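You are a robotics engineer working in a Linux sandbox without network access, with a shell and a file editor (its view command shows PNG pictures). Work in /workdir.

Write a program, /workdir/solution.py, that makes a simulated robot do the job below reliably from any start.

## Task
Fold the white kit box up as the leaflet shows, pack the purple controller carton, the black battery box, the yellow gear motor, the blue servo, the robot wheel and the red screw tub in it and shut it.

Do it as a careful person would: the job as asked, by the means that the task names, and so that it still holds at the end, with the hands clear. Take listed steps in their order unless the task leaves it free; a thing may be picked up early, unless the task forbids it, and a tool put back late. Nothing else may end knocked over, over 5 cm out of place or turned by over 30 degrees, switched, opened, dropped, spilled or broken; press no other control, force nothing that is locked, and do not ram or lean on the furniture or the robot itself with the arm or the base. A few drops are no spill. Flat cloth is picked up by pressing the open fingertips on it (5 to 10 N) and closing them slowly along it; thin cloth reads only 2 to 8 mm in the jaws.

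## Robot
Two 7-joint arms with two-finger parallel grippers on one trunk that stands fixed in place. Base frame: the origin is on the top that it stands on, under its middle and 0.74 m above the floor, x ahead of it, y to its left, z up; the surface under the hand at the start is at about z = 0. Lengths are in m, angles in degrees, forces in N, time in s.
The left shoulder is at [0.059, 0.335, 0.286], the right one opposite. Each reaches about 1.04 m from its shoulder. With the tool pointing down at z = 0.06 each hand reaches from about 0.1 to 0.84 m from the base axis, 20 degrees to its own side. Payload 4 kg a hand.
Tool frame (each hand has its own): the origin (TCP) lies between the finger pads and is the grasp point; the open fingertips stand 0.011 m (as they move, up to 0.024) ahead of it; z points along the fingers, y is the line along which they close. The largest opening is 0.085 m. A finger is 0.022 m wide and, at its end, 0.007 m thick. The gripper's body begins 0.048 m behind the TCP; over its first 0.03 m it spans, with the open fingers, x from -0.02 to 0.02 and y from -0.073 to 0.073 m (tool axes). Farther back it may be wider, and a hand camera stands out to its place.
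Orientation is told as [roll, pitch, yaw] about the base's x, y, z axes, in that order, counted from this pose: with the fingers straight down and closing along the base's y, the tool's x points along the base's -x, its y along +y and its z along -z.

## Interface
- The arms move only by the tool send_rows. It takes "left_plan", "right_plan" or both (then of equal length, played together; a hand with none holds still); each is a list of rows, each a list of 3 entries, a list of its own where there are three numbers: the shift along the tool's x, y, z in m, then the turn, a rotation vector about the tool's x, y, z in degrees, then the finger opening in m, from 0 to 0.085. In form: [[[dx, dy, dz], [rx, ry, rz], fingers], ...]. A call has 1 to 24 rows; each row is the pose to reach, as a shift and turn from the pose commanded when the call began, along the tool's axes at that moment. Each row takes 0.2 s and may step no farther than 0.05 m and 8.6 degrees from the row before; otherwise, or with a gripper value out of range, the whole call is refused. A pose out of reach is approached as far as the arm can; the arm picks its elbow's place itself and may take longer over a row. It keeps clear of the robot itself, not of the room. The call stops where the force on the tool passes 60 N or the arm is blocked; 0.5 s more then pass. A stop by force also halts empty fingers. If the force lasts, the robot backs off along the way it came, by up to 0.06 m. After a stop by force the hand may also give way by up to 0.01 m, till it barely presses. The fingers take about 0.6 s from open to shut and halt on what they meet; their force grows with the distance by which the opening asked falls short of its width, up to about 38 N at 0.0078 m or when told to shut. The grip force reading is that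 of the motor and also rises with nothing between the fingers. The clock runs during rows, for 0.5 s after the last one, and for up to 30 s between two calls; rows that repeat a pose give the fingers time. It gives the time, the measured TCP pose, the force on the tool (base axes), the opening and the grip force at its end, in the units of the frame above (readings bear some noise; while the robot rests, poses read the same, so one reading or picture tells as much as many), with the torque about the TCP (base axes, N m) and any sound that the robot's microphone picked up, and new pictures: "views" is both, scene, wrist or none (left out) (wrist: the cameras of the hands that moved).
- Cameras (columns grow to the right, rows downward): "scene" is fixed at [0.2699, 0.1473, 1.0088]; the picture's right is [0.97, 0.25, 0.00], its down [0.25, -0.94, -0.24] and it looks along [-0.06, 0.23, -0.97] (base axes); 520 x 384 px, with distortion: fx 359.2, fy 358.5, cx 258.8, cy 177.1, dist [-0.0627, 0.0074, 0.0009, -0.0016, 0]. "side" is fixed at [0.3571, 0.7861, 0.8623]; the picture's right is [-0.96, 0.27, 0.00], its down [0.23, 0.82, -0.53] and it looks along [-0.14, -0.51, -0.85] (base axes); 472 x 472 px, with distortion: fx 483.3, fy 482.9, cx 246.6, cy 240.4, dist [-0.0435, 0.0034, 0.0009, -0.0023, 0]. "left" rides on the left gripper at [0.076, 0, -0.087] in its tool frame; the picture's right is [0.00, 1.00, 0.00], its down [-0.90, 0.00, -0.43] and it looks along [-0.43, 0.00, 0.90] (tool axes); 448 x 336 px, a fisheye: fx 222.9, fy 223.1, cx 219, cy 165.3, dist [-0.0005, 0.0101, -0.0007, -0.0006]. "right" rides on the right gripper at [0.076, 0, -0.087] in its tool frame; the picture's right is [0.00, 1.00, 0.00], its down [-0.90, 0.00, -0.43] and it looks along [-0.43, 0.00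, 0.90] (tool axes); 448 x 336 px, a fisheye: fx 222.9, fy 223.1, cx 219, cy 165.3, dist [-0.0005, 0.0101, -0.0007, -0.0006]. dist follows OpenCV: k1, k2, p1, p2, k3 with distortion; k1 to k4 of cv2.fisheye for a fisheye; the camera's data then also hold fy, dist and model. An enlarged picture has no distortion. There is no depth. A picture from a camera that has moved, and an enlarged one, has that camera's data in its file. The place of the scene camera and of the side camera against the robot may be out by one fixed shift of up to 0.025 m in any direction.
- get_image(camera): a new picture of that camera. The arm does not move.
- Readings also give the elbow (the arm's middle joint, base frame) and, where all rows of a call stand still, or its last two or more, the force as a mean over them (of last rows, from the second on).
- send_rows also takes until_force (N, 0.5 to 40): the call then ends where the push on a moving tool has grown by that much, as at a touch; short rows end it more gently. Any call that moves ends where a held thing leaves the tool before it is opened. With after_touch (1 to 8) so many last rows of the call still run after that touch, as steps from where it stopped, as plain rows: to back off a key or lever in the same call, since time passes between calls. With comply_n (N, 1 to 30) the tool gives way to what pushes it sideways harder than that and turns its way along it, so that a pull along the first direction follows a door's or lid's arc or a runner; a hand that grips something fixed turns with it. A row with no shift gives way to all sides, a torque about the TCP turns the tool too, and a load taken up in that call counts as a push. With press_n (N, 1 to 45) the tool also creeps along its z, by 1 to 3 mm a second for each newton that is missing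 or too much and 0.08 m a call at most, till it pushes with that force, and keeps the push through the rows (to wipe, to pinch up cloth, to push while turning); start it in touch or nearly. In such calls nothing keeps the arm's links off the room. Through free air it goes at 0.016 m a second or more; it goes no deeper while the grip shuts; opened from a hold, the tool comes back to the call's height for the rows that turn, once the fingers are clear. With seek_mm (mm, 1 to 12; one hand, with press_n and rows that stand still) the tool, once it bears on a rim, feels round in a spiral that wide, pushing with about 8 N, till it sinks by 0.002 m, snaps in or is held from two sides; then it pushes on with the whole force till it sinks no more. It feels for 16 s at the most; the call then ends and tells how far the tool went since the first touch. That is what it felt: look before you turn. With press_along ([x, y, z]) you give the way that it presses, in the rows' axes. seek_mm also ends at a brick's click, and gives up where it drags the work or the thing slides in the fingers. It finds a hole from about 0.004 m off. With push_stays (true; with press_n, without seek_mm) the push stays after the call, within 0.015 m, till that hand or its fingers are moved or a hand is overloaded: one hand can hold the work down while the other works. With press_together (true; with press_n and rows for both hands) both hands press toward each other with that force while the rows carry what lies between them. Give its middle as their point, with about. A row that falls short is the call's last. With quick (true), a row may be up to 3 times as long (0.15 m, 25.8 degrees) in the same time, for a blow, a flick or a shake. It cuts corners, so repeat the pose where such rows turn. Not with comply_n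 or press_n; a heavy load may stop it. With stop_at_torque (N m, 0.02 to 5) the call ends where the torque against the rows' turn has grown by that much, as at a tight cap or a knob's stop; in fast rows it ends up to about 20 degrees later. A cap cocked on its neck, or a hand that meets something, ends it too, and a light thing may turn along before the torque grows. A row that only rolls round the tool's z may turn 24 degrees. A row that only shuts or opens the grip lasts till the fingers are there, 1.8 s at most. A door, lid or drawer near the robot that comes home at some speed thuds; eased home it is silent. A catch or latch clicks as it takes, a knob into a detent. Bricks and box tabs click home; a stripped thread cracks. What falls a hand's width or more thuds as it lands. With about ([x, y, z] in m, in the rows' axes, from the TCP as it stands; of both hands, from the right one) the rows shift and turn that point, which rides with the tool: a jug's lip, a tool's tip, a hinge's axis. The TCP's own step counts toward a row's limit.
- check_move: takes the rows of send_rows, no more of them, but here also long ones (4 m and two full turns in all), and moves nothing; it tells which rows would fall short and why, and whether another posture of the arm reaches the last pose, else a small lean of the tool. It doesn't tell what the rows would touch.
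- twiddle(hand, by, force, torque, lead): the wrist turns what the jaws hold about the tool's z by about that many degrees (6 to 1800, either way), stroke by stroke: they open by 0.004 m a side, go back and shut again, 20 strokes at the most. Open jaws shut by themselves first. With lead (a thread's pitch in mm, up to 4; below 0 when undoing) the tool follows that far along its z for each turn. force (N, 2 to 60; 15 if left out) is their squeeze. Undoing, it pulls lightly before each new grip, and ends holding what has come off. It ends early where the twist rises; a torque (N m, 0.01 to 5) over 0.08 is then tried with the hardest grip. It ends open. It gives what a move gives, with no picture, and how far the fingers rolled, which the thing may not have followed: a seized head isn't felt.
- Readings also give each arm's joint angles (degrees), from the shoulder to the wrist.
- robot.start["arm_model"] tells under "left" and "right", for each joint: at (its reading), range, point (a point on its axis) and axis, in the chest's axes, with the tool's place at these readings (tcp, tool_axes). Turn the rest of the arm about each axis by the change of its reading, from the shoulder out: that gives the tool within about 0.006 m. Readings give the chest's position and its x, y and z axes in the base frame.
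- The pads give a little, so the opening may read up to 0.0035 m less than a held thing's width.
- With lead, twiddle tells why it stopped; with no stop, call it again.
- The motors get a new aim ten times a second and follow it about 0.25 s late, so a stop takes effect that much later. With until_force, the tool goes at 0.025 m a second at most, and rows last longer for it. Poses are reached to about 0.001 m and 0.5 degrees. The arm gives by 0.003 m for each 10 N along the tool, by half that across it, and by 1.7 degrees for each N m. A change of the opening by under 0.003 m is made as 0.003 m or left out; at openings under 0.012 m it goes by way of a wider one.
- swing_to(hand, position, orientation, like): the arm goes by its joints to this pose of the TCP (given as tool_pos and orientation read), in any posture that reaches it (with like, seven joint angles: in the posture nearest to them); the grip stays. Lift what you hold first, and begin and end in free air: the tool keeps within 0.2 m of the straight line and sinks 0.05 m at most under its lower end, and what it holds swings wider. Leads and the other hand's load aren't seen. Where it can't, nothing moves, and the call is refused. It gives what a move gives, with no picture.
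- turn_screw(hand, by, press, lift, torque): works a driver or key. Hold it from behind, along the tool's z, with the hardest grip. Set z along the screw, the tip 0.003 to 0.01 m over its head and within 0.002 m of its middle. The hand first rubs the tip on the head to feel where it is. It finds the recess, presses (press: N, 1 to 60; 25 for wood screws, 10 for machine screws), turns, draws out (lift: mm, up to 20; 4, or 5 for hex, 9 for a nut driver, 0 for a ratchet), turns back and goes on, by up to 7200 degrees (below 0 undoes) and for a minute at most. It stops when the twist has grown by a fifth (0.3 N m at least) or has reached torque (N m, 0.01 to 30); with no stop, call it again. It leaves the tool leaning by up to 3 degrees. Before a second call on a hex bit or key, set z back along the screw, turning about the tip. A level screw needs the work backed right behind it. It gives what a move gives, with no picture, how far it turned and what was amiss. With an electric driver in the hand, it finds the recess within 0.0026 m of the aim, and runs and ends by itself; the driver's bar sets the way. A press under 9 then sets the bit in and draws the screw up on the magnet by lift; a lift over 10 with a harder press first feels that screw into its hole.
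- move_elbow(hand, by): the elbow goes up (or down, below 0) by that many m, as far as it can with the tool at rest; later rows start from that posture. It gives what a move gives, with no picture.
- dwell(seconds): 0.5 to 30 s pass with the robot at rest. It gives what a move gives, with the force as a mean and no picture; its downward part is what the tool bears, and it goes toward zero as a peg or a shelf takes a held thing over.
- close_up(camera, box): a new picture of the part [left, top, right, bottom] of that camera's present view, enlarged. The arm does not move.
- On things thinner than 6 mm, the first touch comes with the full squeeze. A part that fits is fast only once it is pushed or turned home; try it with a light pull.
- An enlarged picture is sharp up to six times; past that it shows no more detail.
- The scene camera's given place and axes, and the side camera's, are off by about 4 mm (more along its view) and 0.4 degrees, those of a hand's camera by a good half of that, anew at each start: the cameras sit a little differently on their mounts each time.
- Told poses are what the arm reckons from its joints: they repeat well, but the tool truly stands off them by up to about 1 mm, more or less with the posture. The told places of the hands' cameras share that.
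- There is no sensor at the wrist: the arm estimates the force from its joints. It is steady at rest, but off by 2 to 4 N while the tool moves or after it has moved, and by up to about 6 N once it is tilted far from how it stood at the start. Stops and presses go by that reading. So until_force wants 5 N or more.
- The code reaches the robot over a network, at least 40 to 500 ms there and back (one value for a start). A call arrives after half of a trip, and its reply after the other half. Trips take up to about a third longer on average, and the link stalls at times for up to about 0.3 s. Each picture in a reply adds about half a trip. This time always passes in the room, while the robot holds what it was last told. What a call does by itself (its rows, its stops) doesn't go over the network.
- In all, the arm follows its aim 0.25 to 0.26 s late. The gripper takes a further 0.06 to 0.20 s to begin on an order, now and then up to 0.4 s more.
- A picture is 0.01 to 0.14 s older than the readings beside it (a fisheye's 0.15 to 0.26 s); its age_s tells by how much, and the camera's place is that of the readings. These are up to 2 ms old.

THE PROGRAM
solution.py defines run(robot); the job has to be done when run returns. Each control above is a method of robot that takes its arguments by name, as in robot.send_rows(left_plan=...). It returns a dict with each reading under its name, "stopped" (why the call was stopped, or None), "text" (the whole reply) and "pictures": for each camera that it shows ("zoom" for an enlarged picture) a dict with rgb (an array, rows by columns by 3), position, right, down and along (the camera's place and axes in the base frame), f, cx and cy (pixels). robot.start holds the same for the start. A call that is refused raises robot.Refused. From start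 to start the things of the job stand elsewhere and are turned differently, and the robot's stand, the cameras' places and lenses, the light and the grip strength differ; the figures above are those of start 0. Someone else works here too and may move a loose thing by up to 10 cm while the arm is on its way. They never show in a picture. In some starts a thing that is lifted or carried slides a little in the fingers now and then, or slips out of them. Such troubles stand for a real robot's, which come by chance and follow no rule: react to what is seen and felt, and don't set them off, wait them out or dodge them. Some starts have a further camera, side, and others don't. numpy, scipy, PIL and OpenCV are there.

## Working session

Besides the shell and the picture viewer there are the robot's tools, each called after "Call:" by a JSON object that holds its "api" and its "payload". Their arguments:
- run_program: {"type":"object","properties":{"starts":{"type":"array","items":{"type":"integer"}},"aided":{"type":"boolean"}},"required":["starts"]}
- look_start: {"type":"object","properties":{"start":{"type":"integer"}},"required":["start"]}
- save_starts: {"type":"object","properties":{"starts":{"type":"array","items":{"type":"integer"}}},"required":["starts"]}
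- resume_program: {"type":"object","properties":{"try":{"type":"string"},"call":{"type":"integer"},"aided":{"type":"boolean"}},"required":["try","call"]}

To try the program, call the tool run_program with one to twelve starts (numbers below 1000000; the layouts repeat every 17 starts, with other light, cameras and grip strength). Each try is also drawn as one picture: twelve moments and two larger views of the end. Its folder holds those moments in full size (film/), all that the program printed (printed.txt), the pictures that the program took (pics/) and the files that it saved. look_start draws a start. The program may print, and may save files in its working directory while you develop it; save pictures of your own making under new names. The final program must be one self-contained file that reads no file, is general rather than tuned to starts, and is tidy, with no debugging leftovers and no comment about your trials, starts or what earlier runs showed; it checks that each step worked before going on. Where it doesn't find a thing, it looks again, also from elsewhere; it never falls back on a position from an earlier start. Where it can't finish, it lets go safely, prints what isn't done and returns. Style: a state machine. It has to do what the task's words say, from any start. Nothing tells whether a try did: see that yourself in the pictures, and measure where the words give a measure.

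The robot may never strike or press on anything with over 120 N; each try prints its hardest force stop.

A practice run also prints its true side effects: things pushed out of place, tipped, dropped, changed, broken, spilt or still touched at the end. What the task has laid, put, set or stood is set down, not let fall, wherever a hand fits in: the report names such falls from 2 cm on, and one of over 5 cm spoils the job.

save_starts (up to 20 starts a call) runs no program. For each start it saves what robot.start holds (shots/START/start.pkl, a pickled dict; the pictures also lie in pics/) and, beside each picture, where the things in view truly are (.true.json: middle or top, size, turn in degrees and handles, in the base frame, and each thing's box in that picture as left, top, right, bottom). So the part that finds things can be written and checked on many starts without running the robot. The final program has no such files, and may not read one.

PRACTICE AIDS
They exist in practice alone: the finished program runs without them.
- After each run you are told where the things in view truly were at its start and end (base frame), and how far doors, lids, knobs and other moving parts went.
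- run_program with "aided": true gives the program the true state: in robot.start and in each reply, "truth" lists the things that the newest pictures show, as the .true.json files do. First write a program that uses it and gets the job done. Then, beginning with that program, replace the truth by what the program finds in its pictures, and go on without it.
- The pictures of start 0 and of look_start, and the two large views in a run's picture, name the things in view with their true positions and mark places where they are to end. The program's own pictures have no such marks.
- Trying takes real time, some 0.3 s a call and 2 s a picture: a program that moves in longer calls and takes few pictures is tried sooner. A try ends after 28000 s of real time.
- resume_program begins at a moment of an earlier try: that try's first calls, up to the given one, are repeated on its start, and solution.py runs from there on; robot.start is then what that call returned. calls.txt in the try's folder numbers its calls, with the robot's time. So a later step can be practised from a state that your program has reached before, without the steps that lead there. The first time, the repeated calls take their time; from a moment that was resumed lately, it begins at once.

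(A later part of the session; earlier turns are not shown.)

```bash
cd /workdir && cat src/35_placing.py src/40_motion.py
```

```text
# ---------------------------------------------------------------- where the box should lie

GOOD_MERIT, CARD_MARGIN = 0.008, 0.012
PIXEL, CELL, CELLS, YAW_STEP = 0.0025, 5, 32, 5.0
SWING_ARM, LONG_CARRY = 0.2, 0.45
LONGEST_DRAG, DRAG_SLIP = 0.1, 1.5


def slide_frames(start, goal, step=0.02):
    """The box's frames on a straight way from start to goal."""
    swing = wrap(goal.yaw - start.yaw)
    count = int(max(np.linalg.norm(goal.origin - start.origin), 0.3 * np.radians(abs(swing))) / step) + 2
    return [Frame.on_table(*(start.origin + share * (goal.origin - start.origin))[:2], start.yaw + share * swing)
            for share in np.linspace(0, 1, count)]


def frames_along(corners, step):
    return corners[:1] + [frame for a, b in zip(corners, corners[1:]) for frame in slide_frames(a, b, step)[1:]]


class Lattice:
    """Places and turns round the box's own, and the shortest free slide to each of them."""

    def __init__(self, box, room, table, rim, may_turn):
        self.box, self.yaws = box, np.arange(-180, 181, YAW_STEP) if may_turn else np.zeros(1)
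        self.half = CELL * CELLS + int(0.36 / PIXEL)
        ticks = np.arange(-self.half, self.half + 1) * PIXEL
        ground = box(np.stack(np.meshgrid(ticks, ticks, [0.006], indexing="ij"), -1))
        self.low, self.footing = clearance(room, ground), -table.distance(ground[:, :, 0])
        self.high = np.minimum(self.low, clearance(STAND, ground))
        self.room = self.room_for(rim, FLOOR_CORNERS)
        self.home = (len(self.yaws) // 2, CELLS, CELLS)
        self.least = min(CARD_MARGIN - 0.004, self.room[self.home] - 0.001)
        regions = ndimage.label(self.room >= self.least, np.ones((3, 3, 3)))[0]
        self.nodes = np.argwhere(regions == regions[self.home])
        self.marks = (self.nodes - self.home) * (SWING_ARM * np.radians(YAW_STEP), CELL * PIXEL, CELL * PIXEL)
        pairs = spatial.cKDTree(self.nodes).query_pairs(1.8, output_type="ndarray").T
        tight = 1 + 150 * np.maximum(0.02 - self.at_nodes(self.room), 0)
        lengths = np.linalg.norm(self.marks[pairs[0]] - self.marks[pairs[1]], axis=1) * tight[pairs].mean(0)
        graph = sparse.coo_matrix((lengths, pairs), (len(self.nodes),) * 2)
        start = np.abs(self.marks).sum(1).argmin()
        self.way, self.before = sparse.csgraph.dijkstra(graph, False, start, True)

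    def at_nodes(self, volume):
        return volume[tuple(self.nodes.T)]

    def least_under(self, field, points):
        least, span = np.ones((len(self.yaws), 2 * CELLS + 1, 2 * CELLS + 1), np.float32), 2 * CELL * CELLS + 1
        points = points[np.unique((points[:, :2] / 0.008).round(), axis=0, return_index=True)[1]]
        for layer, yaw in zip(least, self.yaws):
            for i, j, _ in (points @ turn(Z, yaw).T / PIXEL).round().astype(int) + self.half - CELL * CELLS:
                np.minimum(layer, field[i:i + span:CELL, j:j + span:CELL], out=layer)
        return least

    def room_for(self, points, backed):
        """The room round card points, flat ones passing under the robot's feet, and the table left round others."""
        raised = points[:, 2] > 0.006
        return np.minimum.reduce([self.least_under(self.low, points[~raised]), self.least_under(self.high, points[raised]),
                                  self.least_under(self.footing, backed)])

    def frame(self, node):
        return self.box.moved(*self.marks[node, 1:], self.yaws[self.nodes[node, 0]])

    def path(self, node):
        """The corners of the slide to a node."""
        chain = [node]
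        while self.before[chain[-1]] >= 0:
            chain.append(self.before[chain[-1]])
        chain, corners = chain[::-1], [0]
        room = self.at_nodes(self.room)[chain]
        while corners[-1] < len(chain) - 1:
            a = corners[-1]
            for b in range(len(chain) - 1, a, -1):
                line = np.linspace(self.nodes[chain[a]], self.nodes[chain[b]], 2 * (b - a) + 1)
                passed = ndimage.map_coordinates(self.room, line.T, order=1, mode="nearest").min()
                if b == a + 1 or (passed > min(room[a:b + 1].min(), 0.02) - 0.002 and abs(line[-1, 0] - line[0, 0]) < 20):
                    corners.append(b)
                    break
        return [self.frame(chain[i]) for i in corners]


class Placer:
    """Judges where on the table the box gives the arms room for what comes next."""

    def __init__(self, planner):
        self.planner, self.table, self.ahead, folds = planner, None, {}, {}
        self.tray, self.pickers = None, dict.fromkeys(KINDS, HANDS)
        for name in itertools.chain(*STAGES):
            self.ahead[name] = Step(name, folds)
            folds.update(outcomes(name)[-1])

    def plan(self, step, box, joints_now=None, rough=False):
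        """The hands' parts in a step where the box lies: (merit, worker, holder), or None."""
        sweep = box(step.sweep)
        room = min(clearance(self.planner.room, sweep), clearance(STAND, sweep[sweep[:, 2] > 0.006]))
        if room < 0.005 or self.table.distance(box(step.backing)).max() > 0:
            return None
        work, hold = step.rough if rough else (step.work, step.hold)
        if hold:
            plan = self.planner.together(work, hold, box, joints_now, 3 if rough else 10)
        else:
            choice = self.planner.alone(work, box, joints_now, self.pickers.get(step.name, HANDS))
            carry = 0.08 * max(np.linalg.norm(box.origin - self.tray.origin) - LONG_CARRY, 0) * (step.name in KINDS)
            plan = choice and (merit(choice.room, choice.price + carry), choice, None)
        return plan and (min(plan[0], room + 0.002), *plan[1:])

    def prospect(self, box, stages, rough):
        """About how many of the coming steps can be made where the box lies, the roomy ones counting more."""
        total = 0.0
        for stage in stages:
            plans = [self.plan(self.ahead[name], box, rough=rough) for name in stage]
            merits = np.array([plan[0] for plan in plans if plan and plan[0] > 0])
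            total += np.minimum(0.2 + 70 * merits, 0.8 + 12 * merits).sum() * (0.3 if stage[0] in KINDS else 1)
            rough = True
            if len(merits) < len(stage):
                break
        return total

    def move(self, box, folds, stages, joints_now=None):
        """The best slide for the coming steps, as far as one grip can take it: (frames, choice), or None."""
        grips = wall_grips(folds)
        lattice = Lattice(box, self.planner.room, self.table, rim_points(Frame(), folds), grips is not None)
        dragged = grips is None
        grips, toil = (holds(FLOOR_SPOTS, []), 5 * lattice.way) if dragged else (grips, 2 * lattice.way)
        fits = [lattice.at_nodes(lattice.room_for(self.ahead[name].sweep, self.ahead[name].backing)) for name in stages[0]]
        fits = np.clip(np.minimum(fits, lattice.at_nodes(lattice.room)) - 0.004, 0, 0.012).sum(0) / 0.012
        rated = {}

        def rate(nodes, count, rough):
            nodes = np.array([node for node in nodes if fits[node] > 0 and (node not in rated or not rough)], int)
            chance = fits[nodes] * np.exp(-toil[nodes] / 0.3)
            for node in nodes[np.argsort(self.planner.random.exponential(size=len(nodes)) / chance)[:count]]:
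                rated[node] = self.prospect(lattice.frame(node), stages, rough)
            return sorted(rated, key=lambda node: toil[node] - rated[node] - 9 * (rated[node] > 0))

        for rough in (True, True, False):
            best = rate(range(len(fits)), 70, rough)
            for node in best[:3]:
                best = rate(np.flatnonzero(np.linalg.norm(lattice.marks - lattice.marks[node], axis=1) < 0.03), 8, rough)
            if best and rated[best[0]] > 0.8:
                break
        for node in best[:6]:
            corners = lattice.path(node)
            frames = frames_along(corners[:2], 0.01)[:round(LONGEST_DRAG / 0.01) + 1] if dragged else frames_along(corners, 0.02)
            for share in (1, 0.7, 0.45) if rated[node] > 0 and len(frames) > 1 else ():
                part = frames[:max(2, round(share * len(frames)))]
                passed = part[:-1:2] + part[-1:]
                if dragged:
                    passed = [box, Frame(box.origin + DRAG_SLIP * (part[-1].origin - box.origin), box.axes)]
                choice = self.planner.alone(grips.carried(passed), Frame(), joints_now)
                if choice:
                    return part, choice
        return None


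# ---------------------------------------------------------------- moving the hands

MOST_ROWS, ROW_TURN = 24, 8.0


def between(a, b, share):
    twist = Rotation.from_matrix(a.axes.T @ b.axes).as_rotvec()
    return Pose(a.position + (b.position - a.position) * share, a.axes @ Rotation.from_rotvec(twist * share).as_matrix(),
                a.width + (b.width - a.width) * share, b.pace)


def rows_needed(a, b):
    twist = np.degrees(Rotation.from_matrix(a.axes.T @ b.axes).magnitude())
    way = np.linalg.norm(b.position - a.position) + abs(b.width - a.width) / 2
    return max(1, int(np.ceil(max(way / b.pace, twist / ROW_TURN) - 1e-6)))


class Hands:
    """Both arms: what they read, what they were last told, and how they get about."""

    def __init__(self, robot, planner):
        self.robot, self.planner = robot, planner
        self.reading, self.aim = dict(robot.start), {}
        for hand in HANDS:
            self.aim[hand] = self.pose(hand)

    def note(self, reply):
        self.reading.update(reply)
        return reply

    def pose(self, hand):
        axes = Rotation.from_euler("xyz", self.reading[hand + "_orientation"], degrees=True).as_matrix() @ TOOL_DOWN
        return Pose(np.array(self.reading[hand + "_tool_pos"]), axes, np.clip(self.width(hand), 0, WIDEST))

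    def width(self, hand):
        return self.reading[hand + "_width"]

    def force(self, hand):
        return np.array(self.reading[hand + "_wrist_force"])

    def joints(self):
        return {hand: np.radians(self.reading[hand + "_joint angles"]) for hand in HANDS}

    def spheres(self, hand):
        return self.planner.arms[hand].spheres(self.joints()[hand][None], self.aim[hand].width)

    def settle(self, hand):
        self.aim[hand] = self.pose(hand)._replace(width=self.aim[hand].width)

    def follow(self, ways, may_stop=False, **options):
        """Take the hands through their lists of poses together; True unless the robot stopped on the way."""
        rows, last = [], {hand: self.aim[hand] for hand in ways}
        for goals in zip(*ways.values()):
            goals = {hand: self.loaded(hand, goal) for hand, goal in zip(ways, goals)}
            count = max(rows_needed(last[hand], goal) for hand, goal in goals.items())
            rows += [{hand: between(last[hand], goal, (i + 1) / count) for hand, goal in goals.items()}
                     for i in range(count)]
            last = goals
        while rows:
            batch = rows[:MOST_ROWS]
            plans = {hand + "_plan": [self.row(self.aim[hand], row[hand]) for row in batch] for hand in ways}
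            reply = self.note(self.robot.send_rows(**plans, **options))
            self.aim.update(batch[-1])
            stop, short = reply["stopped"] or "", any("out of reach" in key for key in reply)
            if not stop and not short:
                rows = rows[MOST_ROWS:]
                continue
            for hand in ways:
                self.settle(hand)
            if may_stop and not short:
                return False
            if "left the tool" not in stop:
                raise Trouble(stop or "a pose is out of reach")
            rest = rows[int(re.search(r"row (\d+)", stop).group(1)):] or rows[-1:]
            return self.follow({hand: [row[hand] for row in rest] for hand in ways}, **options)
        return True

    @staticmethod
    def row(origin, pose):
        shift = origin.axes.T @ (pose.position - origin.position)
        twist = Rotation.from_matrix(origin.axes.T @ pose.axes).as_rotvec(degrees=True)
        return [shift.round(5).tolist(), twist.round(3).tolist(), float(np.clip(pose.width, 0, WIDEST))]

    def shift(self, hand, by, pace=FAST, **options):
        aim = self.aim[hand]
        return self.follow({hand: [aim._replace(position=aim.position + by, pace=pace)]}, **options)

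    def set_jaws(self, hand, width):
        if abs(width - self.aim[hand].width) > 0.002:
            self.follow({hand: [self.aim[hand]._replace(width=width)]})

    def give(self, hand):
        return self.planner.arms[hand].give(self.joints()[hand])

    def push(self, hand):
        """The force that the hand puts on things, from how far it stays behind its aim."""
        return np.linalg.solve(self.give(hand), self.aim[hand].position - self.pose(hand).position)

    def loaded(self, hand, pose):
        """The aim at which the hand bears straight down at a pose with its load."""
        return pose._replace(position=pose.position - pose.load * self.give(hand) @ Z, load=0.0) if pose.load else pose

    def swing(self, hand, joints, splits=2):
        """Swing to a posture; where the arm finds no way, take it in halves and at last by rows."""
        position, axes = (a[0] for a in self.planner.arms[hand].forward(joints[None])[:2])
        angles = Rotation.from_matrix(axes @ TOOL_DOWN).as_euler("xyz", degrees=True)
        try:
            reply = self.note(self.robot.swing_to(hand=hand, position=position.tolist(), orientation=angles.tolist(),
                                                  like=np.degrees(joints).round(2).tolist()))
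        except self.robot.Refused:
            if not splits:
                self.follow({hand: [Pose(position, axes, self.aim[hand].width, 0.025)]})
                return
            self.swing(hand, (self.joints()[hand] + joints) / 2, splits - 1)
            self.swing(hand, joints, splits - 1)
            return
        self.settle(hand)
        if reply["stopped"]:
            raise Trouble(reply["stopped"])

    def itinerary(self, goals, widths, obstacles, keep_off):
        """Swings, one arm at a time, that end in the goal postures with an idle arm clear of the work."""
        now, idle = self.joints(), [hand for hand in HANDS if hand not in goals]
        in_the_way = [hand for hand in idle if gap_between(self.spheres(hand), keep_off[OTHER[hand]], ARM_RADII) < 0.03]
        orders = [] if in_the_way else [[(hand, goals[hand]) for hand in order] for order in itertools.permutations(goals)]
        for rank in range(3):
            for hand in in_the_way or HANDS:
                rests = self.planner.rests(hand, now, obstacles, keep_off.get(OTHER[hand]))
                if rank < len(rests):
                    orders.append([(hand, rests[rank])] + [(h, goals[h]) for h in (OTHER[hand], hand) if h in goals])
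        for effort in (0, 1, 3):
            for order in orders:
                joints, swings = dict(now), []
                for hand, goal in order:
                    other = self.planner.arms[OTHER[hand]].spheres(joints[OTHER[hand]][None], widths[OTHER[hand]])
                    postures = self.planner.route(hand, joints[hand], goal, widths[hand], obstacles, other, effort)
                    if postures is None:
                        break
                    joints[hand] = goal
                    swings.append((hand, postures))
                else:
                    return swings
        raise Trouble("no free way for the arms")

    def bring(self, choices, frame, obstacles):
        """Take the hands to where their strokes begin."""
        starts = {choice.hand: choice.stroke.placed(frame).poses()[0] for choice in choices}
        goals = {c.hand: self.planner.arms[c.hand].refine(c.joints[0], *starts[c.hand][:2]) for c in choices}
        widths = {hand: max(self.aim[hand].width, starts.get(hand, self.aim[hand]).width) for hand in HANDS}
        now = self.joints()
        for hand, postures in self.itinerary(goals, widths, obstacles, {c.hand: c.spheres for c in choices}):
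            if len(postures) > 1 or np.abs(postures[0] - now[hand]).max() > 0.05:
                for joints in postures:
                    self.swing(hand, joints)
                now = self.joints()
        self.follow({hand: [pose._replace(pace=FAST)] for hand, pose in starts.items()})
```

```bash
cd /workdir && cat src/50_job.py
```

```text
# ---------------------------------------------------------------- the state machine

MOST_TRIES, MOST_SLIDES, MOST_TROUBLES = 5, 7, 14
CLEAR_VOTE, FOLDED_EAR_WIDTH = 120, 0.0052


def apart(a, b, points):
    return np.linalg.norm(a(points) - b(points), axis=-1).max()


def item_block(name, frame):
    kind = KINDS[name]
    half = vec(kind.length, kind.width, 0) * (0.44 if kind.round else 0.5)
    return Block(frame, -half, half + Z * (kind.height + TRAY_FLOOR))


class Job:
    """Each state is a method that does its part and returns the next state."""

    def __init__(self, robot):
        self.robot, self.planner = robot, Planner(robot.start)
        self.hands = Hands(robot, self.planner)
        self.eyes, self.placer = Eyes(robot, self.hands), Placer(self.planner)
        self.todo, self.tries = list(itertools.chain(*STAGES)), collections.Counter()
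        self.step = self.plan = self.held = self.unchecked = self.pinched = None
        self.slides, self.troubles, self.sights = 0, 0, []

    def run(self):
        state = self.survey
        while state:
            try:
                state = state()
            except (Trouble, self.robot.Refused) as trouble:
                print(f"{self.step or 'looking round'}: {trouble}")
                self.troubles += 1
                state = self.recover if self.troubles < MOST_TROUBLES else self.give_up if state != self.give_up else None
        print("Not done: " + ", ".join(self.todo) if self.todo else "The box is folded, packed and shut.")

    # ---- what the states share

    @property
    def box(self):
        return self.eyes.tracker.box

    @property
    def folds(self):
        return self.eyes.tracker.folds

    def stages(self):
        return [names for names in ([name for name in stage if name in self.todo] for stage in STAGES) if names]

    def bring(self, choices, frame):
        self.hands.bring(choices, frame, standing_blocks(self.box, self.folds))

    def touched(self, shift):
        self.eyes.tracker.loosen(shift, 2.0)
        self.sights = []

    def go_and_see(self, target, distance, hands=HANDS):
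        """Take a hand's camera to a new view of a place; gives the pictures, those of the fixed cameras too."""
        choices = []
        for hand in hands:
            blockers = np.r_[POLE_SPHERES, BASE_SPHERES, np.c_[self.hands.spheres(OTHER[hand])[0], ARM_RADII]]
            earlier = [axes for other, axes in self.sights if other == hand or len(hands) > 1]
            options = viewpoints(target, distance, self.hands.aim[hand].width, earlier, blockers)
            options.avoiding(standing_blocks(self.box, self.folds), allowance=-0.02)
            choices.append(self.planner.alone(options, Frame(), self.hands.joints(), (hand,)))
        choice = max(filter(None, choices), key=lambda c: merit(c.room, c.price), default=None)
        if not choice:
            return self.eyes.look(*hands, *self.eyes.fixed)
        self.sights.append((choice.hand, choice.stroke.axes[0]))
        self.bring([choice], Frame())
        return self.eyes.look(choice.hand, *self.eyes.fixed)

    def see_box(self, *hands):
        """Make sure of the box's place, from where the hands are or else from better places."""
        verdict = self.eyes.follow_box(self.eyes.look(*hands, *self.eyes.fixed[:1]))
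        for attempt in range(4):
            if verdict != "lost" and self.eyes.tracker.doubt() < 0.0022:
                return attempt == 0
            verdict = self.eyes.follow_box(self.go_and_see(self.box.origin, 0.4), reach=0.16 + 0.2 * attempt)
        if verdict == "lost":
            raise Trouble("the box is not to be found")
        return False

    def still_there(self, planned, *hands):
        """A last look with the hands in place; true if the plan holds."""
        return self.see_box(*hands) and apart(planned, self.box, FLOOR_CORNERS) < 0.008

    def learn_room(self, views):
        self.planner.things = self.eyes.obstacles(views)
        self.placer.table, self.placer.tray = self.eyes.table, self.eyes.tray

    # ---- the states

    def survey(self):
        """Find everything, and let each hand's camera see the blank from two sides, which shows how it is mounted."""
        eyes = self.eyes
        views = eyes.look(*eyes.fixed, *HANDS)
        found = eyes.find_all(views)
        self.learn_room(views)
        for hand in HANDS * 2:
            fresh = self.go_and_see(self.box(Y * 0.06), 0.42, (hand,))
            views += fresh
            found = found and eyes.follow_box(fresh) != "lost" or eyes.find_all(views[-6:])
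        if not found:
            raise Trouble("the blank is not to be found")
        along = eyes.table.frame.axes[:, 0] * np.sign((self.box.origin - eyes.tray.origin) @ eyes.table.frame.axes[:, 0])
        views += self.go_and_see(eyes.table.frame.origin + along * (eyes.table.half[0] - 0.25), 0.5)
        self.learn_room(views)
        return self.choose

    def choose(self):
        """Take the roomiest step of those that are due, or make room."""
        if self.held:
            return self.stow
        if not self.todo:
            return None
        due = self.stages()[0]
        self.step = due[0]
        if any(self.tries[name] >= MOST_TRIES for name in due) or self.slides > MOST_SLIDES:
            return self.give_up
        if any(name in KINDS and name not in self.eyes.items for name in due):
            return self.seek
        for name in set(due) & set(KINDS):
            self.placer.pickers[name] = [hand for hand in HANDS if self.pick_plan(name, hand, GRIP_LEANS)]
        plans = {name: self.placer.plan(Step(name, self.folds), self.box, self.hands.joints()) for name in due}
        plans = {name: plan for name, plan in plans.items() if plan and plan[0] > GOOD_MERIT - 0.003 * self.slides}
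        if not plans:
            return self.slide
        self.step = max(plans, key=lambda name: plans[name][0])
        self.plan = plans[self.step]
        return self.fetch if self.step in KINDS else self.fold

    def slide(self):
        """Move the box over the table: by a standing wall, or while it is flat with a pressing fingertip."""
        self.slides += 1
        planned = self.box
        move = self.placer.move(planned, self.folds, self.stages(), self.hands.joints())
        if not move:
            return self.choose
        frames, choice = move
        hand, stroke = choice.hand, choice.stroke
        self.bring([choice], planned)
        if not self.still_there(planned, hand):
            return self.choose
        way = stroke.placed(self.box).poses()
        self.touched(0.004)
        if "wall" in stroke.note:
            self.hands.follow({hand: way[1:] + way[-1:] * 2})
            for frame in (frames[1:][i:i + 12] for i in range(0, len(frames) - 1, 12)):
                self.hands.follow({hand: [stroke.placed(f).poses()[-1]._replace(pace=0.015) for f in frame]})
                self.eyes.tracker.put_box(frame[-1], 0.004)
            self.hands.follow({hand: stroke.placed(frames[-1]).poses()[-2::-1]})
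        else:
            self.drag(hand, way, frames[-1].origin)
        self.see_box(hand)
        return self.choose

    def drag(self, hand, way, goal):
        """The fingertip slips on the card, so look how far the card has followed and go on."""
        pressing, left = way[-1], DRAG_SLIP * np.linalg.norm(goal - self.box.origin)
        self.hands.follow({hand: way[1:]})
        for _ in range(3):
            rest = goal - self.box.origin
            length = min(np.linalg.norm(rest), left)
            if length < 0.004:
                break
            pressing, left = pressing._replace(position=pressing.position + unit(rest) * length), left - length
            self.hands.follow({hand: [pressing]})
            self.eyes.tracker.put_box(Frame(self.box.origin + unit(rest) * length / DRAG_SLIP, self.box.axes), 0.008)
            self.eyes.follow_box(self.eyes.look(hand, *self.eyes.fixed))
        self.hands.follow({hand: [pressing._replace(position=pressing.position + Z * HOVER, load=0.0, pace=0.02)]})

    def fold(self):
        """One hand presses the card down, where the step needs that, and the other makes the stroke."""
        planned, (_, worker, holder) = self.box, self.plan
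        choices = [choice for choice in (worker, holder) if choice]
        self.bring(choices, planned)
        if not self.still_there(planned, *(choice.hand for choice in choices)):
            self.tries[self.step] += 0.5
            return self.choose
        self.tries[self.step] += 1
        if holder:
            press = holder.stroke.placed(self.box).poses()
            self.hands.follow({holder.hand: press[1:]})
            self.touched(0.0007)
            self.eyes.follow_box(self.eyes.look(worker.hand), reach=0.02)
        way, pause = worker.stroke.placed(self.box).poses(), worker.stroke.note.get("pause", 0)
        self.unchecked, self.pinched = self.step, None
        self.hands.follow({worker.hand: way[:pause]})
        self.pinched = self.hands.width(worker.hand)
        if self.step == "lid":
            return self.shut
        self.hands.follow({worker.hand: way[pause:]})
        if holder:
            self.hands.follow({holder.hand: press[-2::-1]})
        return self.check

    def shut(self):
        """With the lid upright, see how far the box has slid: go on from there, or let the lid back."""
        planned, worker = self.box, self.plan[1]
        pause = worker.stroke.note["pause"]
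        self.touched(0.006)
        self.eyes.expect(HALF_SHUT)
        verdict = self.eyes.follow_box(self.eyes.look(*HANDS, *self.eyes.fixed), HALF_SHUT, 0.1)
        box = self.box if verdict == "seen" and self.eyes.tracker.doubt() < 0.004 else planned
        if verdict == "lost" or apart(planned, self.box, FLOOR_CORNERS) > 0.035:
            self.hands.follow({worker.hand: worker.stroke.placed(planned).poses()[pause - 1::-1]})
        else:
            self.hands.follow({worker.hand: worker.stroke.placed(box).poses(pause)})
        return self.check

    def check(self):
        """See what the stroke has done to the creases."""
        name, eyes, possible = self.unchecked, self.eyes, outcomes(self.unchecked)
        good = np.array([made(name, {**self.folds, **outcome}) for outcome in possible])
        felt = name in EARS and (self.pinched or 0) > FOLDED_EAR_WIDTH
        self.touched(0.003 if self.plan[2] else 0.008)
        eyes.expect(possible, 1 + 2 * CLEAR_VOTE * felt)
        for attempt in range(4):
            views = self.go_and_see(self.box(PANELS[name].crease * (0.5, 0.7, 0)), 0.36) if attempt else eyes.look(*HANDS, *eyes.fixed)
            verdict = eyes.follow_box(views, possible)
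            lead = abs(eyes.votes[good].max() - eyes.votes[~good].max())
            exact = name in EARS + ("inner wall",) or eyes.tracker.doubt(name) < 2.5
            if verdict != "lost" and lead > CLEAR_VOTE and exact and eyes.tracker.doubt() < 0.0022:
                break
        self.unchecked, self.slides = None, 0
        if made(name, self.folds):
            self.todo.remove(name)
        else:
            self.hands.set_jaws(self.plan[1].hand, WIDEST)
        return self.choose

    def seek(self):
        """Look for the things that are still to be packed: on the tray, in the box, round them, all over the table."""
        eyes, middle = self.eyes, self.eyes.table.frame.origin
        for target, distance, reach in ((eyes.tray.origin, 0.3, 0.25), (self.box.origin, 0.3, 0.25), (eyes.tray.origin, 0.42, 0.45),
                                        (self.box.origin, 0.42, 0.45), (middle, 0.5, 0.85)):
            missing = [name for name in KINDS if name in self.todo and name not in eyes.items]
            if missing:
                views = self.go_and_see(target, distance)
                for name in missing:
                    eyes.find_item(name, views[:1], target, reach) or eyes.find_item(name, views[1:], target, reach)
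        self.tries.update(name for name in KINDS if name in self.todo and name not in eyes.items for _ in range(2))
        return self.choose

    def pick_plan(self, name, hand, leans):
        item = self.eyes.items[name]
        others = [item_block(other, frame) for other, frame in self.eyes.items.items() if other != name and other in self.todo]
        options = pick_strokes(KINDS[name], leans)
        obstacles = others + standing_blocks(self.box, self.folds)
        gap = clearance(obstacles, item(options.spheres), HAND_RADII).min(1)
        options.room = np.minimum(options.room, 2 * gap + 0.016)
        return self.planner.without("tray").alone(options, item, self.hands.joints(), (hand,))

    def place_plan(self, name, hand, lean, joints):
        return self.planner.alone(place_strokes(KINDS[name], (lean,), slot_of(KINDS[name])), self.box, {hand: joints}, (hand,))

    def fetch(self):
        """Take the next thing up."""
        name, eyes, pairs = self.step, self.eyes, []
        for hand, lean in itertools.product(self.placer.pickers[name], GRIP_LEANS):
            pick = self.pick_plan(name, hand, (lean,))
            place = pick and self.place_plan(name, hand, lean, pick.joints[-1])
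            if place:
                pairs.append((merit(min(pick.room, place.room), pick.price + place.price), pick))
        if not pairs:
            return self.slide
        pick, planned, kind = max(pairs, key=lambda pair: pair[0])[1], eyes.items.pop(name), KINDS[name]
        self.tries[name] += 0.5
        self.bring([pick], planned)
        if not eyes.find_item(name, eyes.look(pick.hand), planned.origin, 0.13):
            return self.choose
        swivel = 0.0 if kind.round else wrap(eyes.items[name].yaw - planned.yaw, 180)
        item = Frame(eyes.items[name].origin, planned.axes @ turn(Z, swivel))
        if apart(planned, item, np.r_[[X, -X]] * 0.05) > 0.02:
            return self.choose
        way = pick.stroke.placed(item).poses()
        del eyes.items[name]
        self.hands.follow({pick.hand: way[:-1]})
        if abs(self.hands.width(pick.hand) - kind.width) > 0.0038:
            self.hands.follow({pick.hand: way[2::-1]})
            return self.choose
        self.held = (pick.hand, pick.stroke.note["lean"], item)
        self.hands.follow({pick.hand: way[-1:]})
        return self.stow

    def holding(self):
        hand = self.held[0]
        if self.hands.width(hand) < self.hands.aim[hand].width + 0.0025:
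            self.held = None
        return bool(self.held)

    def stow(self):
        """Set the held thing down in its place in the box, and see that it stands there."""
        name, planned, (hand, lean, _) = self.step, self.box, self.held
        place = self.place_plan(name, hand, lean, self.hands.joints()[hand])
        if not self.holding():
            return self.choose
        if not place:
            self.put_back()
            return self.choose
        self.bring([place], planned)
        if not self.holding() or not self.still_there(planned, hand):
            return self.choose
        way = place.stroke.placed(self.box).poses()
        self.hands.follow({hand: way[:3]})
        self.held = None
        self.hands.follow({hand: way[3:]})
        self.touched(0.0007)
        if self.eyes.find_item(name, self.eyes.look(hand), self.box((*KINDS[name].slot, 0)), 0.1) and self.packed(name):
            self.todo.remove(name)
            self.slides = 0
        return self.choose if set(self.todo) & set(KINDS) else self.count

    def packed(self, name):
        """Whether a thing lies in the box, clear of where the wings and the tuck flap go."""
        corners = self.box.local(np.concatenate(LOOKS[name].placed(self.eyes.items[name])))
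        return bool((np.abs(corners[:, :2]) < (0.092, 0.069)).all() and corners[:, 1].min() > -0.063)

    def put_back(self):
        hand, lean, item = self.held
        options = place_strokes(KINDS[self.step], (lean,), Frame(Z * TRAY_FLOOR))
        choice = self.planner.without("tray").alone(options, item, self.hands.joints(), (hand,))
        if not choice:
            raise Trouble("there is no way to set the thing down")
        self.bring([choice], item)
        self.held = None
        self.hands.follow({hand: choice.stroke.placed(item).poses()})

    def count(self):
        """See all six things in the box before it is shut."""
        missing = list(KINDS)
        for attempt in range(3):
            views = self.go_and_see(self.box.origin, 0.3)
            self.eyes.follow_box(views)
            for name in missing:
                self.eyes.items.pop(name, None)
                self.eyes.find_item(name, views[:1], self.box.origin, 0.12)
            missing = [name for name in missing if name not in self.eyes.items or not self.packed(name)]
            if not missing:
                break
        self.todo += missing
        return self.choose

    def recover(self):
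        """Let go of the card, lift the hands clear and see how things stand."""
        for hand in sorted(HANDS, key=lambda hand: self.hands.push(hand)[2], reverse=True):
            self.lift(hand)
        if not self.planner.things:
            return self.survey
        if self.unchecked:
            return self.check
        self.touched(0.004)
        self.see_box(*HANDS)
        return self.choose

    def lift(self, hand):
        hands, aim = self.hands, self.hands.aim[hand]
        if aim.position[2] < HOVER + 0.02:
            if not (self.held and self.held[0] == hand) and hands.width(hand) > aim.width + 0.001:
                hands.set_jaws(hand, min(hands.width(hand) + 0.016, WIDEST))
            hands.shift(hand, Z * (HOVER + 0.03 - aim.position[2]), EASY, may_stop=True)

    def give_up(self):
        for hand in HANDS:
            self.lift(hand)
        return None


def run(robot):
    Job(robot).run()
```

```bash
cd /workdir && cat dev.py e22.py ld.py R.sh mk.sh F.sh L.sh
```

```text
# ======== dev only
import time as _time, traceback as _tb, pickle as _pk, io as _io, zlib as _zl, base64 as _b64
def print(*a):
    open('log.txt','a').write(' '.join(str(x) for x in a)+'\n')
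log=print
np.set_printoptions(precision=4,suppress=True,linewidth=200); cv2.setNumThreads(1)
ALIAS={'left lid wing':'left wing','right lid wing':'right wing','lid flap':'tuck flap'}
ab=lambda k:''.join(w[0] for w in k.split())+k[-1]*(k=='lid')
SNAP=None
class _P(_pk.Pickler):
    def persistent_id(s,o): return o.__name__ if isinstance(o,type) and globals().get(o.__name__) is o else None
class _U(_pk.Unpickler):
    def persistent_load(s,n): return globals()[n]
def snap_of(j):
    e=j.eyes; rd={k:v for k,v in j.hands.reading.items() if k not in('pictures','text','truth')}
    d=dict(n=j.robot.n,reading=rd,aim=j.hands.aim,things=j.planner.things,T=j.robot.T,
           eyes={k:v for k,v in vars(e).items() if k not in('robot','hands') and not callable(v) or isinstance(v,Frame)},
           job={k:v for k,v in vars(j).items() if k not in('robot','planner','hands','eyes','placer','plan') and not callable(v)})
    b=_io.BytesIO(); _P(b).dump(d); return _zl.compress(b.getvalue())
def load_snap(raw): return _U(_io.BytesIO(_zl.decompress(raw))).load()
def restore(spy,d):
    spy.start={**d['reading'],**spy.start,'pictures':dict.fromkeys(d['eyes']['fixed'])}; spy.n=d['n']; spy.T={**d['T'],**spy.T}
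    j=Job(spy); vars(j.eyes).update(d['eyes']); vars(j).update(d['job']); j.hands.aim=d['aim']; j.planner.things=d['things']
    j.placer.table,j.placer.tray=j.eyes.table,j.eyes.tray
    return j
class Spy:
    def __init__(s,r): s.r=r; s.start=dict(r.start); s.Refused=r.Refused; s.T={}; s.fresh={}; s.n=0; s.np=0; s.take(r.start)
    def take(s,rep):
        got={ALIAS.get(t['name'].replace('white kit box ',''),t['name'].replace('white kit box ','')):t for t in rep.get('truth') or []}; s.T.update(got); s.fresh.update(got)
    def __getattr__(s,k):
        f=getattr(s.r,k)
        def g(**kw):
            try: rep=f(**kw)
            except s.Refused as e: s.n+=1; log('   refused',k,str(e)[:150]); raise
            s.n+=1
            if k=='get_image': s.np+=1; s.take(rep)
            else: s.fresh={}
            if rep.get('stopped'): log('   stopped',k,rep['stopped'][:200])
            for key in rep:
                if 'sound' in key or 'heard' in key: log('   sound',rep[key])
            return rep
        return g
def box_err(j):
    r=j.robot; t=r.fresh.get('white kit box'); tr=j.eyes.tracker; out='box %d,%d,%d d%.1f'%(*(tr.box.origin[:2]*1000),tr.box.yaw,tr.doubt()*1000)
    if t: out+=' err %.1f,%.1f,%.1f'%(*((tr.box.origin[:2]-t['centre'][:2])@tr.box.axes[:2,:2]*1000),wrap(tr.box.yaw-t['yaw']))+(' TILT %s'%t['tilt'] if t['tilt']>1 else '')
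    return out
def fold_err(j,only=None):
    f=j.eyes.tracker.folds; T=j.robot.fresh
    return ' '.join('%s=%d/%s'%(ab(k),round(f[k]),round(T[k]['now']) if k in T else '?') for k in f if (only and k in only) or (k in T and abs(f[k]-T[k]['now'])>6))
def truth(j,*names,cams=('scene',)):
    for c in cams: j.robot.get_image(camera=c)
    T=j.robot.fresh; t=T.get('white kit box'); b=j.box
    return ' '.join('%s=%s'%(ab(k),round(T[k]['now']) if k in T else '?') for k in names)+(' box %.1f,%.1f,%.1f t%s'%(*(b.local(t['centre'])[:2]*1000),wrap(t['yaw']-b.yaw),t['tilt']) if t else '')
def params(c):
    if not c: return ''
    a=c.stroke.axes[0]; return '%s z%s x%s @%s'%(c.hand[0],a[:,2].round(1)[:2],a[:,0].round(1)[:2],(c.stroke.rows[-1 if c.stroke.rows[-1,5] else 2,:2]*1000).round().astype(int))
def instrument(j):
    last=[-1]; before={}
    def wrap_state(n):
        f=getattr(j,n)
        def g(*a,**k):
            t0=_time.process_time(); step=j.step
            if n=='choose' and last[0]!=j.robot.n: last[0]=j.robot.n; open('snap_%d.z'%j.robot.n,'wb').write(snap_of(j))
            if n not in('choose',): log('%s %s t=%d call=%d'%(n.upper(),j.step,j.hands.reading['time'],j.robot.n),
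                'm%d %s | %s'%(j.plan[0]*1000,params(j.plan[1]),params(j.plan[2])) if n=='fold' else '')
            if n=='check': before.clear(); before.update(j.robot.T)
            r=f(*a,**k); dt=_time.process_time()-t0
            if n=='check':
                T=j.robot.T; own=outcomes(step)[-1]; b,c=before.get('white kit box'),T.get('white kit box')
                side=' '.join('%s:%d>%d'%(ab(k),before[k]['now'],T[k]['now']) for k in PANELS if k in T and k in before and k not in own and abs(T[k]['now']-before[k]['now'])>7)
                log('   ->','OK' if step not in j.todo else 'FAILED',fold_err(j,own),'pinch',j.pinched,'moved %d,%d'%(1000*np.hypot(*np.subtract(c['centre'],b['centre'])[:2]),wrap(c['yaw']-b['yaw'])) if b else '',side,
                    'votes',(j.eyes.votes-j.eyes.votes.max()).round().astype(int))
            if dt>8: log('   cpu',n,round(dt))
            return r
        setattr(j,n,g)
    for n in 'survey choose slide fold shut check seek fetch stow count recover give_up'.split(): wrap_state(n)
    fb=j.eyes.follow_box
    def follow_box(views,*a,**k):
        r=fb(views,*a,**k); log('    ',''.join(v.camera[:2] for v in views),r,box_err(j),fold_err(j)); return r
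    j.eyes.follow_box=follow_box
    fi=j.eyes.find_item
    def find_item(name,views,*a,**k):
        r=fi(name,views,*a,**k); t=j.robot.fresh.get(name); f=j.eyes.items.get(name)
        log('     item',name.split()[-1],views[0].camera,r,'err %.1f,%.1f,%d'%(*((f.origin[:2]-t['centre'][:2])*1000),wrap(f.yaw-t['yaw'],180)*(not KINDS[name].round)) if r and t else f.origin[:2] if r else t and t['centre'],'TILT %s'%t['tilt'] if t and t['tilt']>3 else ''); return r
    j.eyes.find_item=find_item
    mv=j.placer.move
    def move(*a):
        r=mv(*a); log('     move',r and (r[1].hand,r[1].stroke.note,len(r[0]),r[0][-1].origin[:2].round(3),round(r[0][-1].yaw))); return r
    j.placer.move=move
    RES=[]; up=j.eyes.tracker.__class__.update
    def update(self,judge):
        r=up(self,judge); t=j.robot.fresh.get('white kit box')
        if t: RES.append((self.box.origin[:2],self.box.yaw,t['centre'],t['yaw'],len(j.todo))); _pk.dump(RES,open('res.pkl','wb'))
        return r
    j.eyes.tracker.__class__.update=update
class Enough(BaseException): pass
def run(robot):
    try:
        j=restore(Spy(robot),load_snap(_b64.b64decode(SNAP))) if SNAP else Job(Spy(robot))
        instrument(j)
        if SNAP: j.survey=j.choose
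        dev_hook(j); j.run()
        log('END t=%d'%j.hands.reading['time'])
    except Enough: log('ENOUGH')
    except Exception: log(_tb.format_exc())
def stop_before(j,*names):
    f=j.choose
    def choose():
        if j.todo and set(j.stages()[0])&set(names): raise Enough
        return f()
    j.choose=choose
def dev_hook(j): pass
def trace(j,names,skips={},cams=None):
    f=j.hands.follow
    def follow(ways,**k):
        (h,way),*more=ways.items()
        if more or len(way)<6 or not j.unchecked: return f(ways,**k)
        skip=skips.get(j.unchecked,0)
        if skip: f({h:way[:skip]},**k)
        for i,p in list(enumerate(way))[skip:]:
            f({h:[p]},**k); q=j.hands.pose(h); tip=j.box.local(q.position+tip_ahead(q.width)*q.axes[:,2])
            log('  %2d tip %s w%.1f F%s'%(i,(tip*1000).round().astype(int),q.width*1000,(j.hands.push(h)@j.box.axes).round().astype(int)),truth(j,*names,cams=cams or (h,)))
        return True
    j.hands.follow=follow
def dev_hook(j):
    trace(j,['front wall','wall top','inner wall','left side','right side','left front ear','right front ear'],skips={'front wall':11,'inner wall':1})
    f=j.check
    def check():
        n=j.unchecked; r=f()
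        if n=='inner wall': raise Enough
        return r
    j.check=check
GOOD_MERIT=0.002
import glob,sys,time
for f in sorted(glob.glob('/workdir/src/[12345]*.py'))+['/workdir/devroom.py']: exec(compile(open(f).read(),f,'exec'))
_print=print; exec(open('/workdir/dev.py').read()); print=log=_print
import lib,pickle
class NoRobot:
    start={}; Refused=KeyError
def offline(run,call):
    return restore(Spy(NoRobot()),load_snap(open(f'/workdir/runs/{run}/snap_{call}.z','rb').read()))
def plot(j,boxes=(),title='',arms=True,things=None,table=None):
    g=MAP_GRID+Z*0.003; im=np.full(g.shape,255,np.uint8); im[(table or j.eyes.table).distance(g)<0]=(170,210,170)
    for n,o in list((things or j.planner.things).items())+[('s',s) for s in STAND]: im[o.distance(g)<0]={'heaps':(0,0,255),'tray':(90,90,90),'s':(0,0,0)}.get(n,(200,150,100))
    px=lambda p:np.int32((np.asarray(p)[...,:2]-MAP_TICKS[0])/MAP_STEP+.5)
    for k,(b,f) in enumerate(boxes or [(j.box,j.folds)]):
        fr=panel_frames(b,f)
        for n,p in PANELS.items(): cv2.polylines(im,[px(fr[n](p.outline))],True,[(120,0,120),(0,120,200),(0,140,0),(200,0,0)][k%4],1)
    if arms:
        for h in HANDS:
            s=j.hands.spheres(h)[0]; pts=px(np.array([j.planner.arms[h].shoulder,s[len(HAND_RADII)+5],s[16],s[0]])); cv2.polylines(im,[pts],False,(0,0,160),2)
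    im=im[::-1][70:430,90:450].copy(); cv2.putText(im,title,(3,14),0,0.5,(0,0,0),1); return im
#!/bin/bash
# ./R.sh 042_start3 187 [eN.py] : build solution.py that resumes from a snapshot
cd /workdir; d=runs/$1; c=$2; shift 2
cat src/[1-5]*.py dev.py "$@" > solution.py; echo "SNAP='$(base64 -w0 $d/snap_$c.z)'" >> solution.py
python3 -c "import ast;ast.parse(open('solution.py').read())"; sed -n "${c}p" $d/calls.txt
#!/bin/bash
cd /workdir; cat src/[1-5]*.py dev.py "$@" > solution.py; python3 -c "import ast;ast.parse(open('solution.py').read())"
#!/bin/bash
# short log: states, verdicts, troubles
n=${1:-$(ls runs | tail -1 | cut -c1-3)}
for d in runs/${n}_${2:-*}; do python3 - "$d" <<'P'
import sys,re
L=open(sys.argv[1]+'/log.txt').read().splitlines(); out=[]; ab=lambda k:''.join(w[0] for w in k.split())
for l in L:
    m=re.match(r'([A-Z_]+) (.*?) t=(\d+) call=(\d+)',l)
    if m:
        st,step,t,c=m.groups()
        if st in("CHECK","STOW","SHUT"): continue
        out.append({'FOLD':'','FETCH':'+'}.get(st,st.lower()+':')+(ab(step) if st in('FOLD','FETCH') else '')+'@'+c)
    elif l.startswith('   ->'):
        if 'FAILED' in l: out.append('\n  !!'+l.strip()[:170]+'\n')
    elif re.match(r'     [a-z]+ (seen|unseen) ',l):
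        e=re.search(r'err (\S+?),(\S+?),',l)
        if e and max(abs(float(x)) for x in e.groups())>3.5 and len(out)>1 and ' seen' in l: out.append('\n  ?'+l.strip()[:150]+'\n')
    elif l.startswith('     item'):
        e=re.search(r'err (\S+?),(\S+?),(\S+)',l)
        if 'False' in l or 'TILT' in l or e and (max(abs(float(x)) for x in e.groups()[:2])>4 or abs(float(e.group(3)))>9): out.append('\n  ?'+l.strip()[:150]+'\n')
    elif l.startswith('     move') and 'None' not in l or l.startswith('   cpu') or l.startswith('   refused swing'): pass
    else: out.append('\n  '+l.strip()[:(12 if l.startswith('END') else 200)]+'\n')
print('#',sys.argv[1],re.sub(r'\n\s*\n','\n',' '.join(out)).rstrip())
P
done
#!/bin/bash
n=${1:-$(ls runs | tail -1 | cut -c1-3)}
for d in runs/${n}_*; do echo "# $d"; cat $d/log.txt 2>/dev/null | sed 's/ \[\]$//' | cut -c1-${W:-160}; done
```

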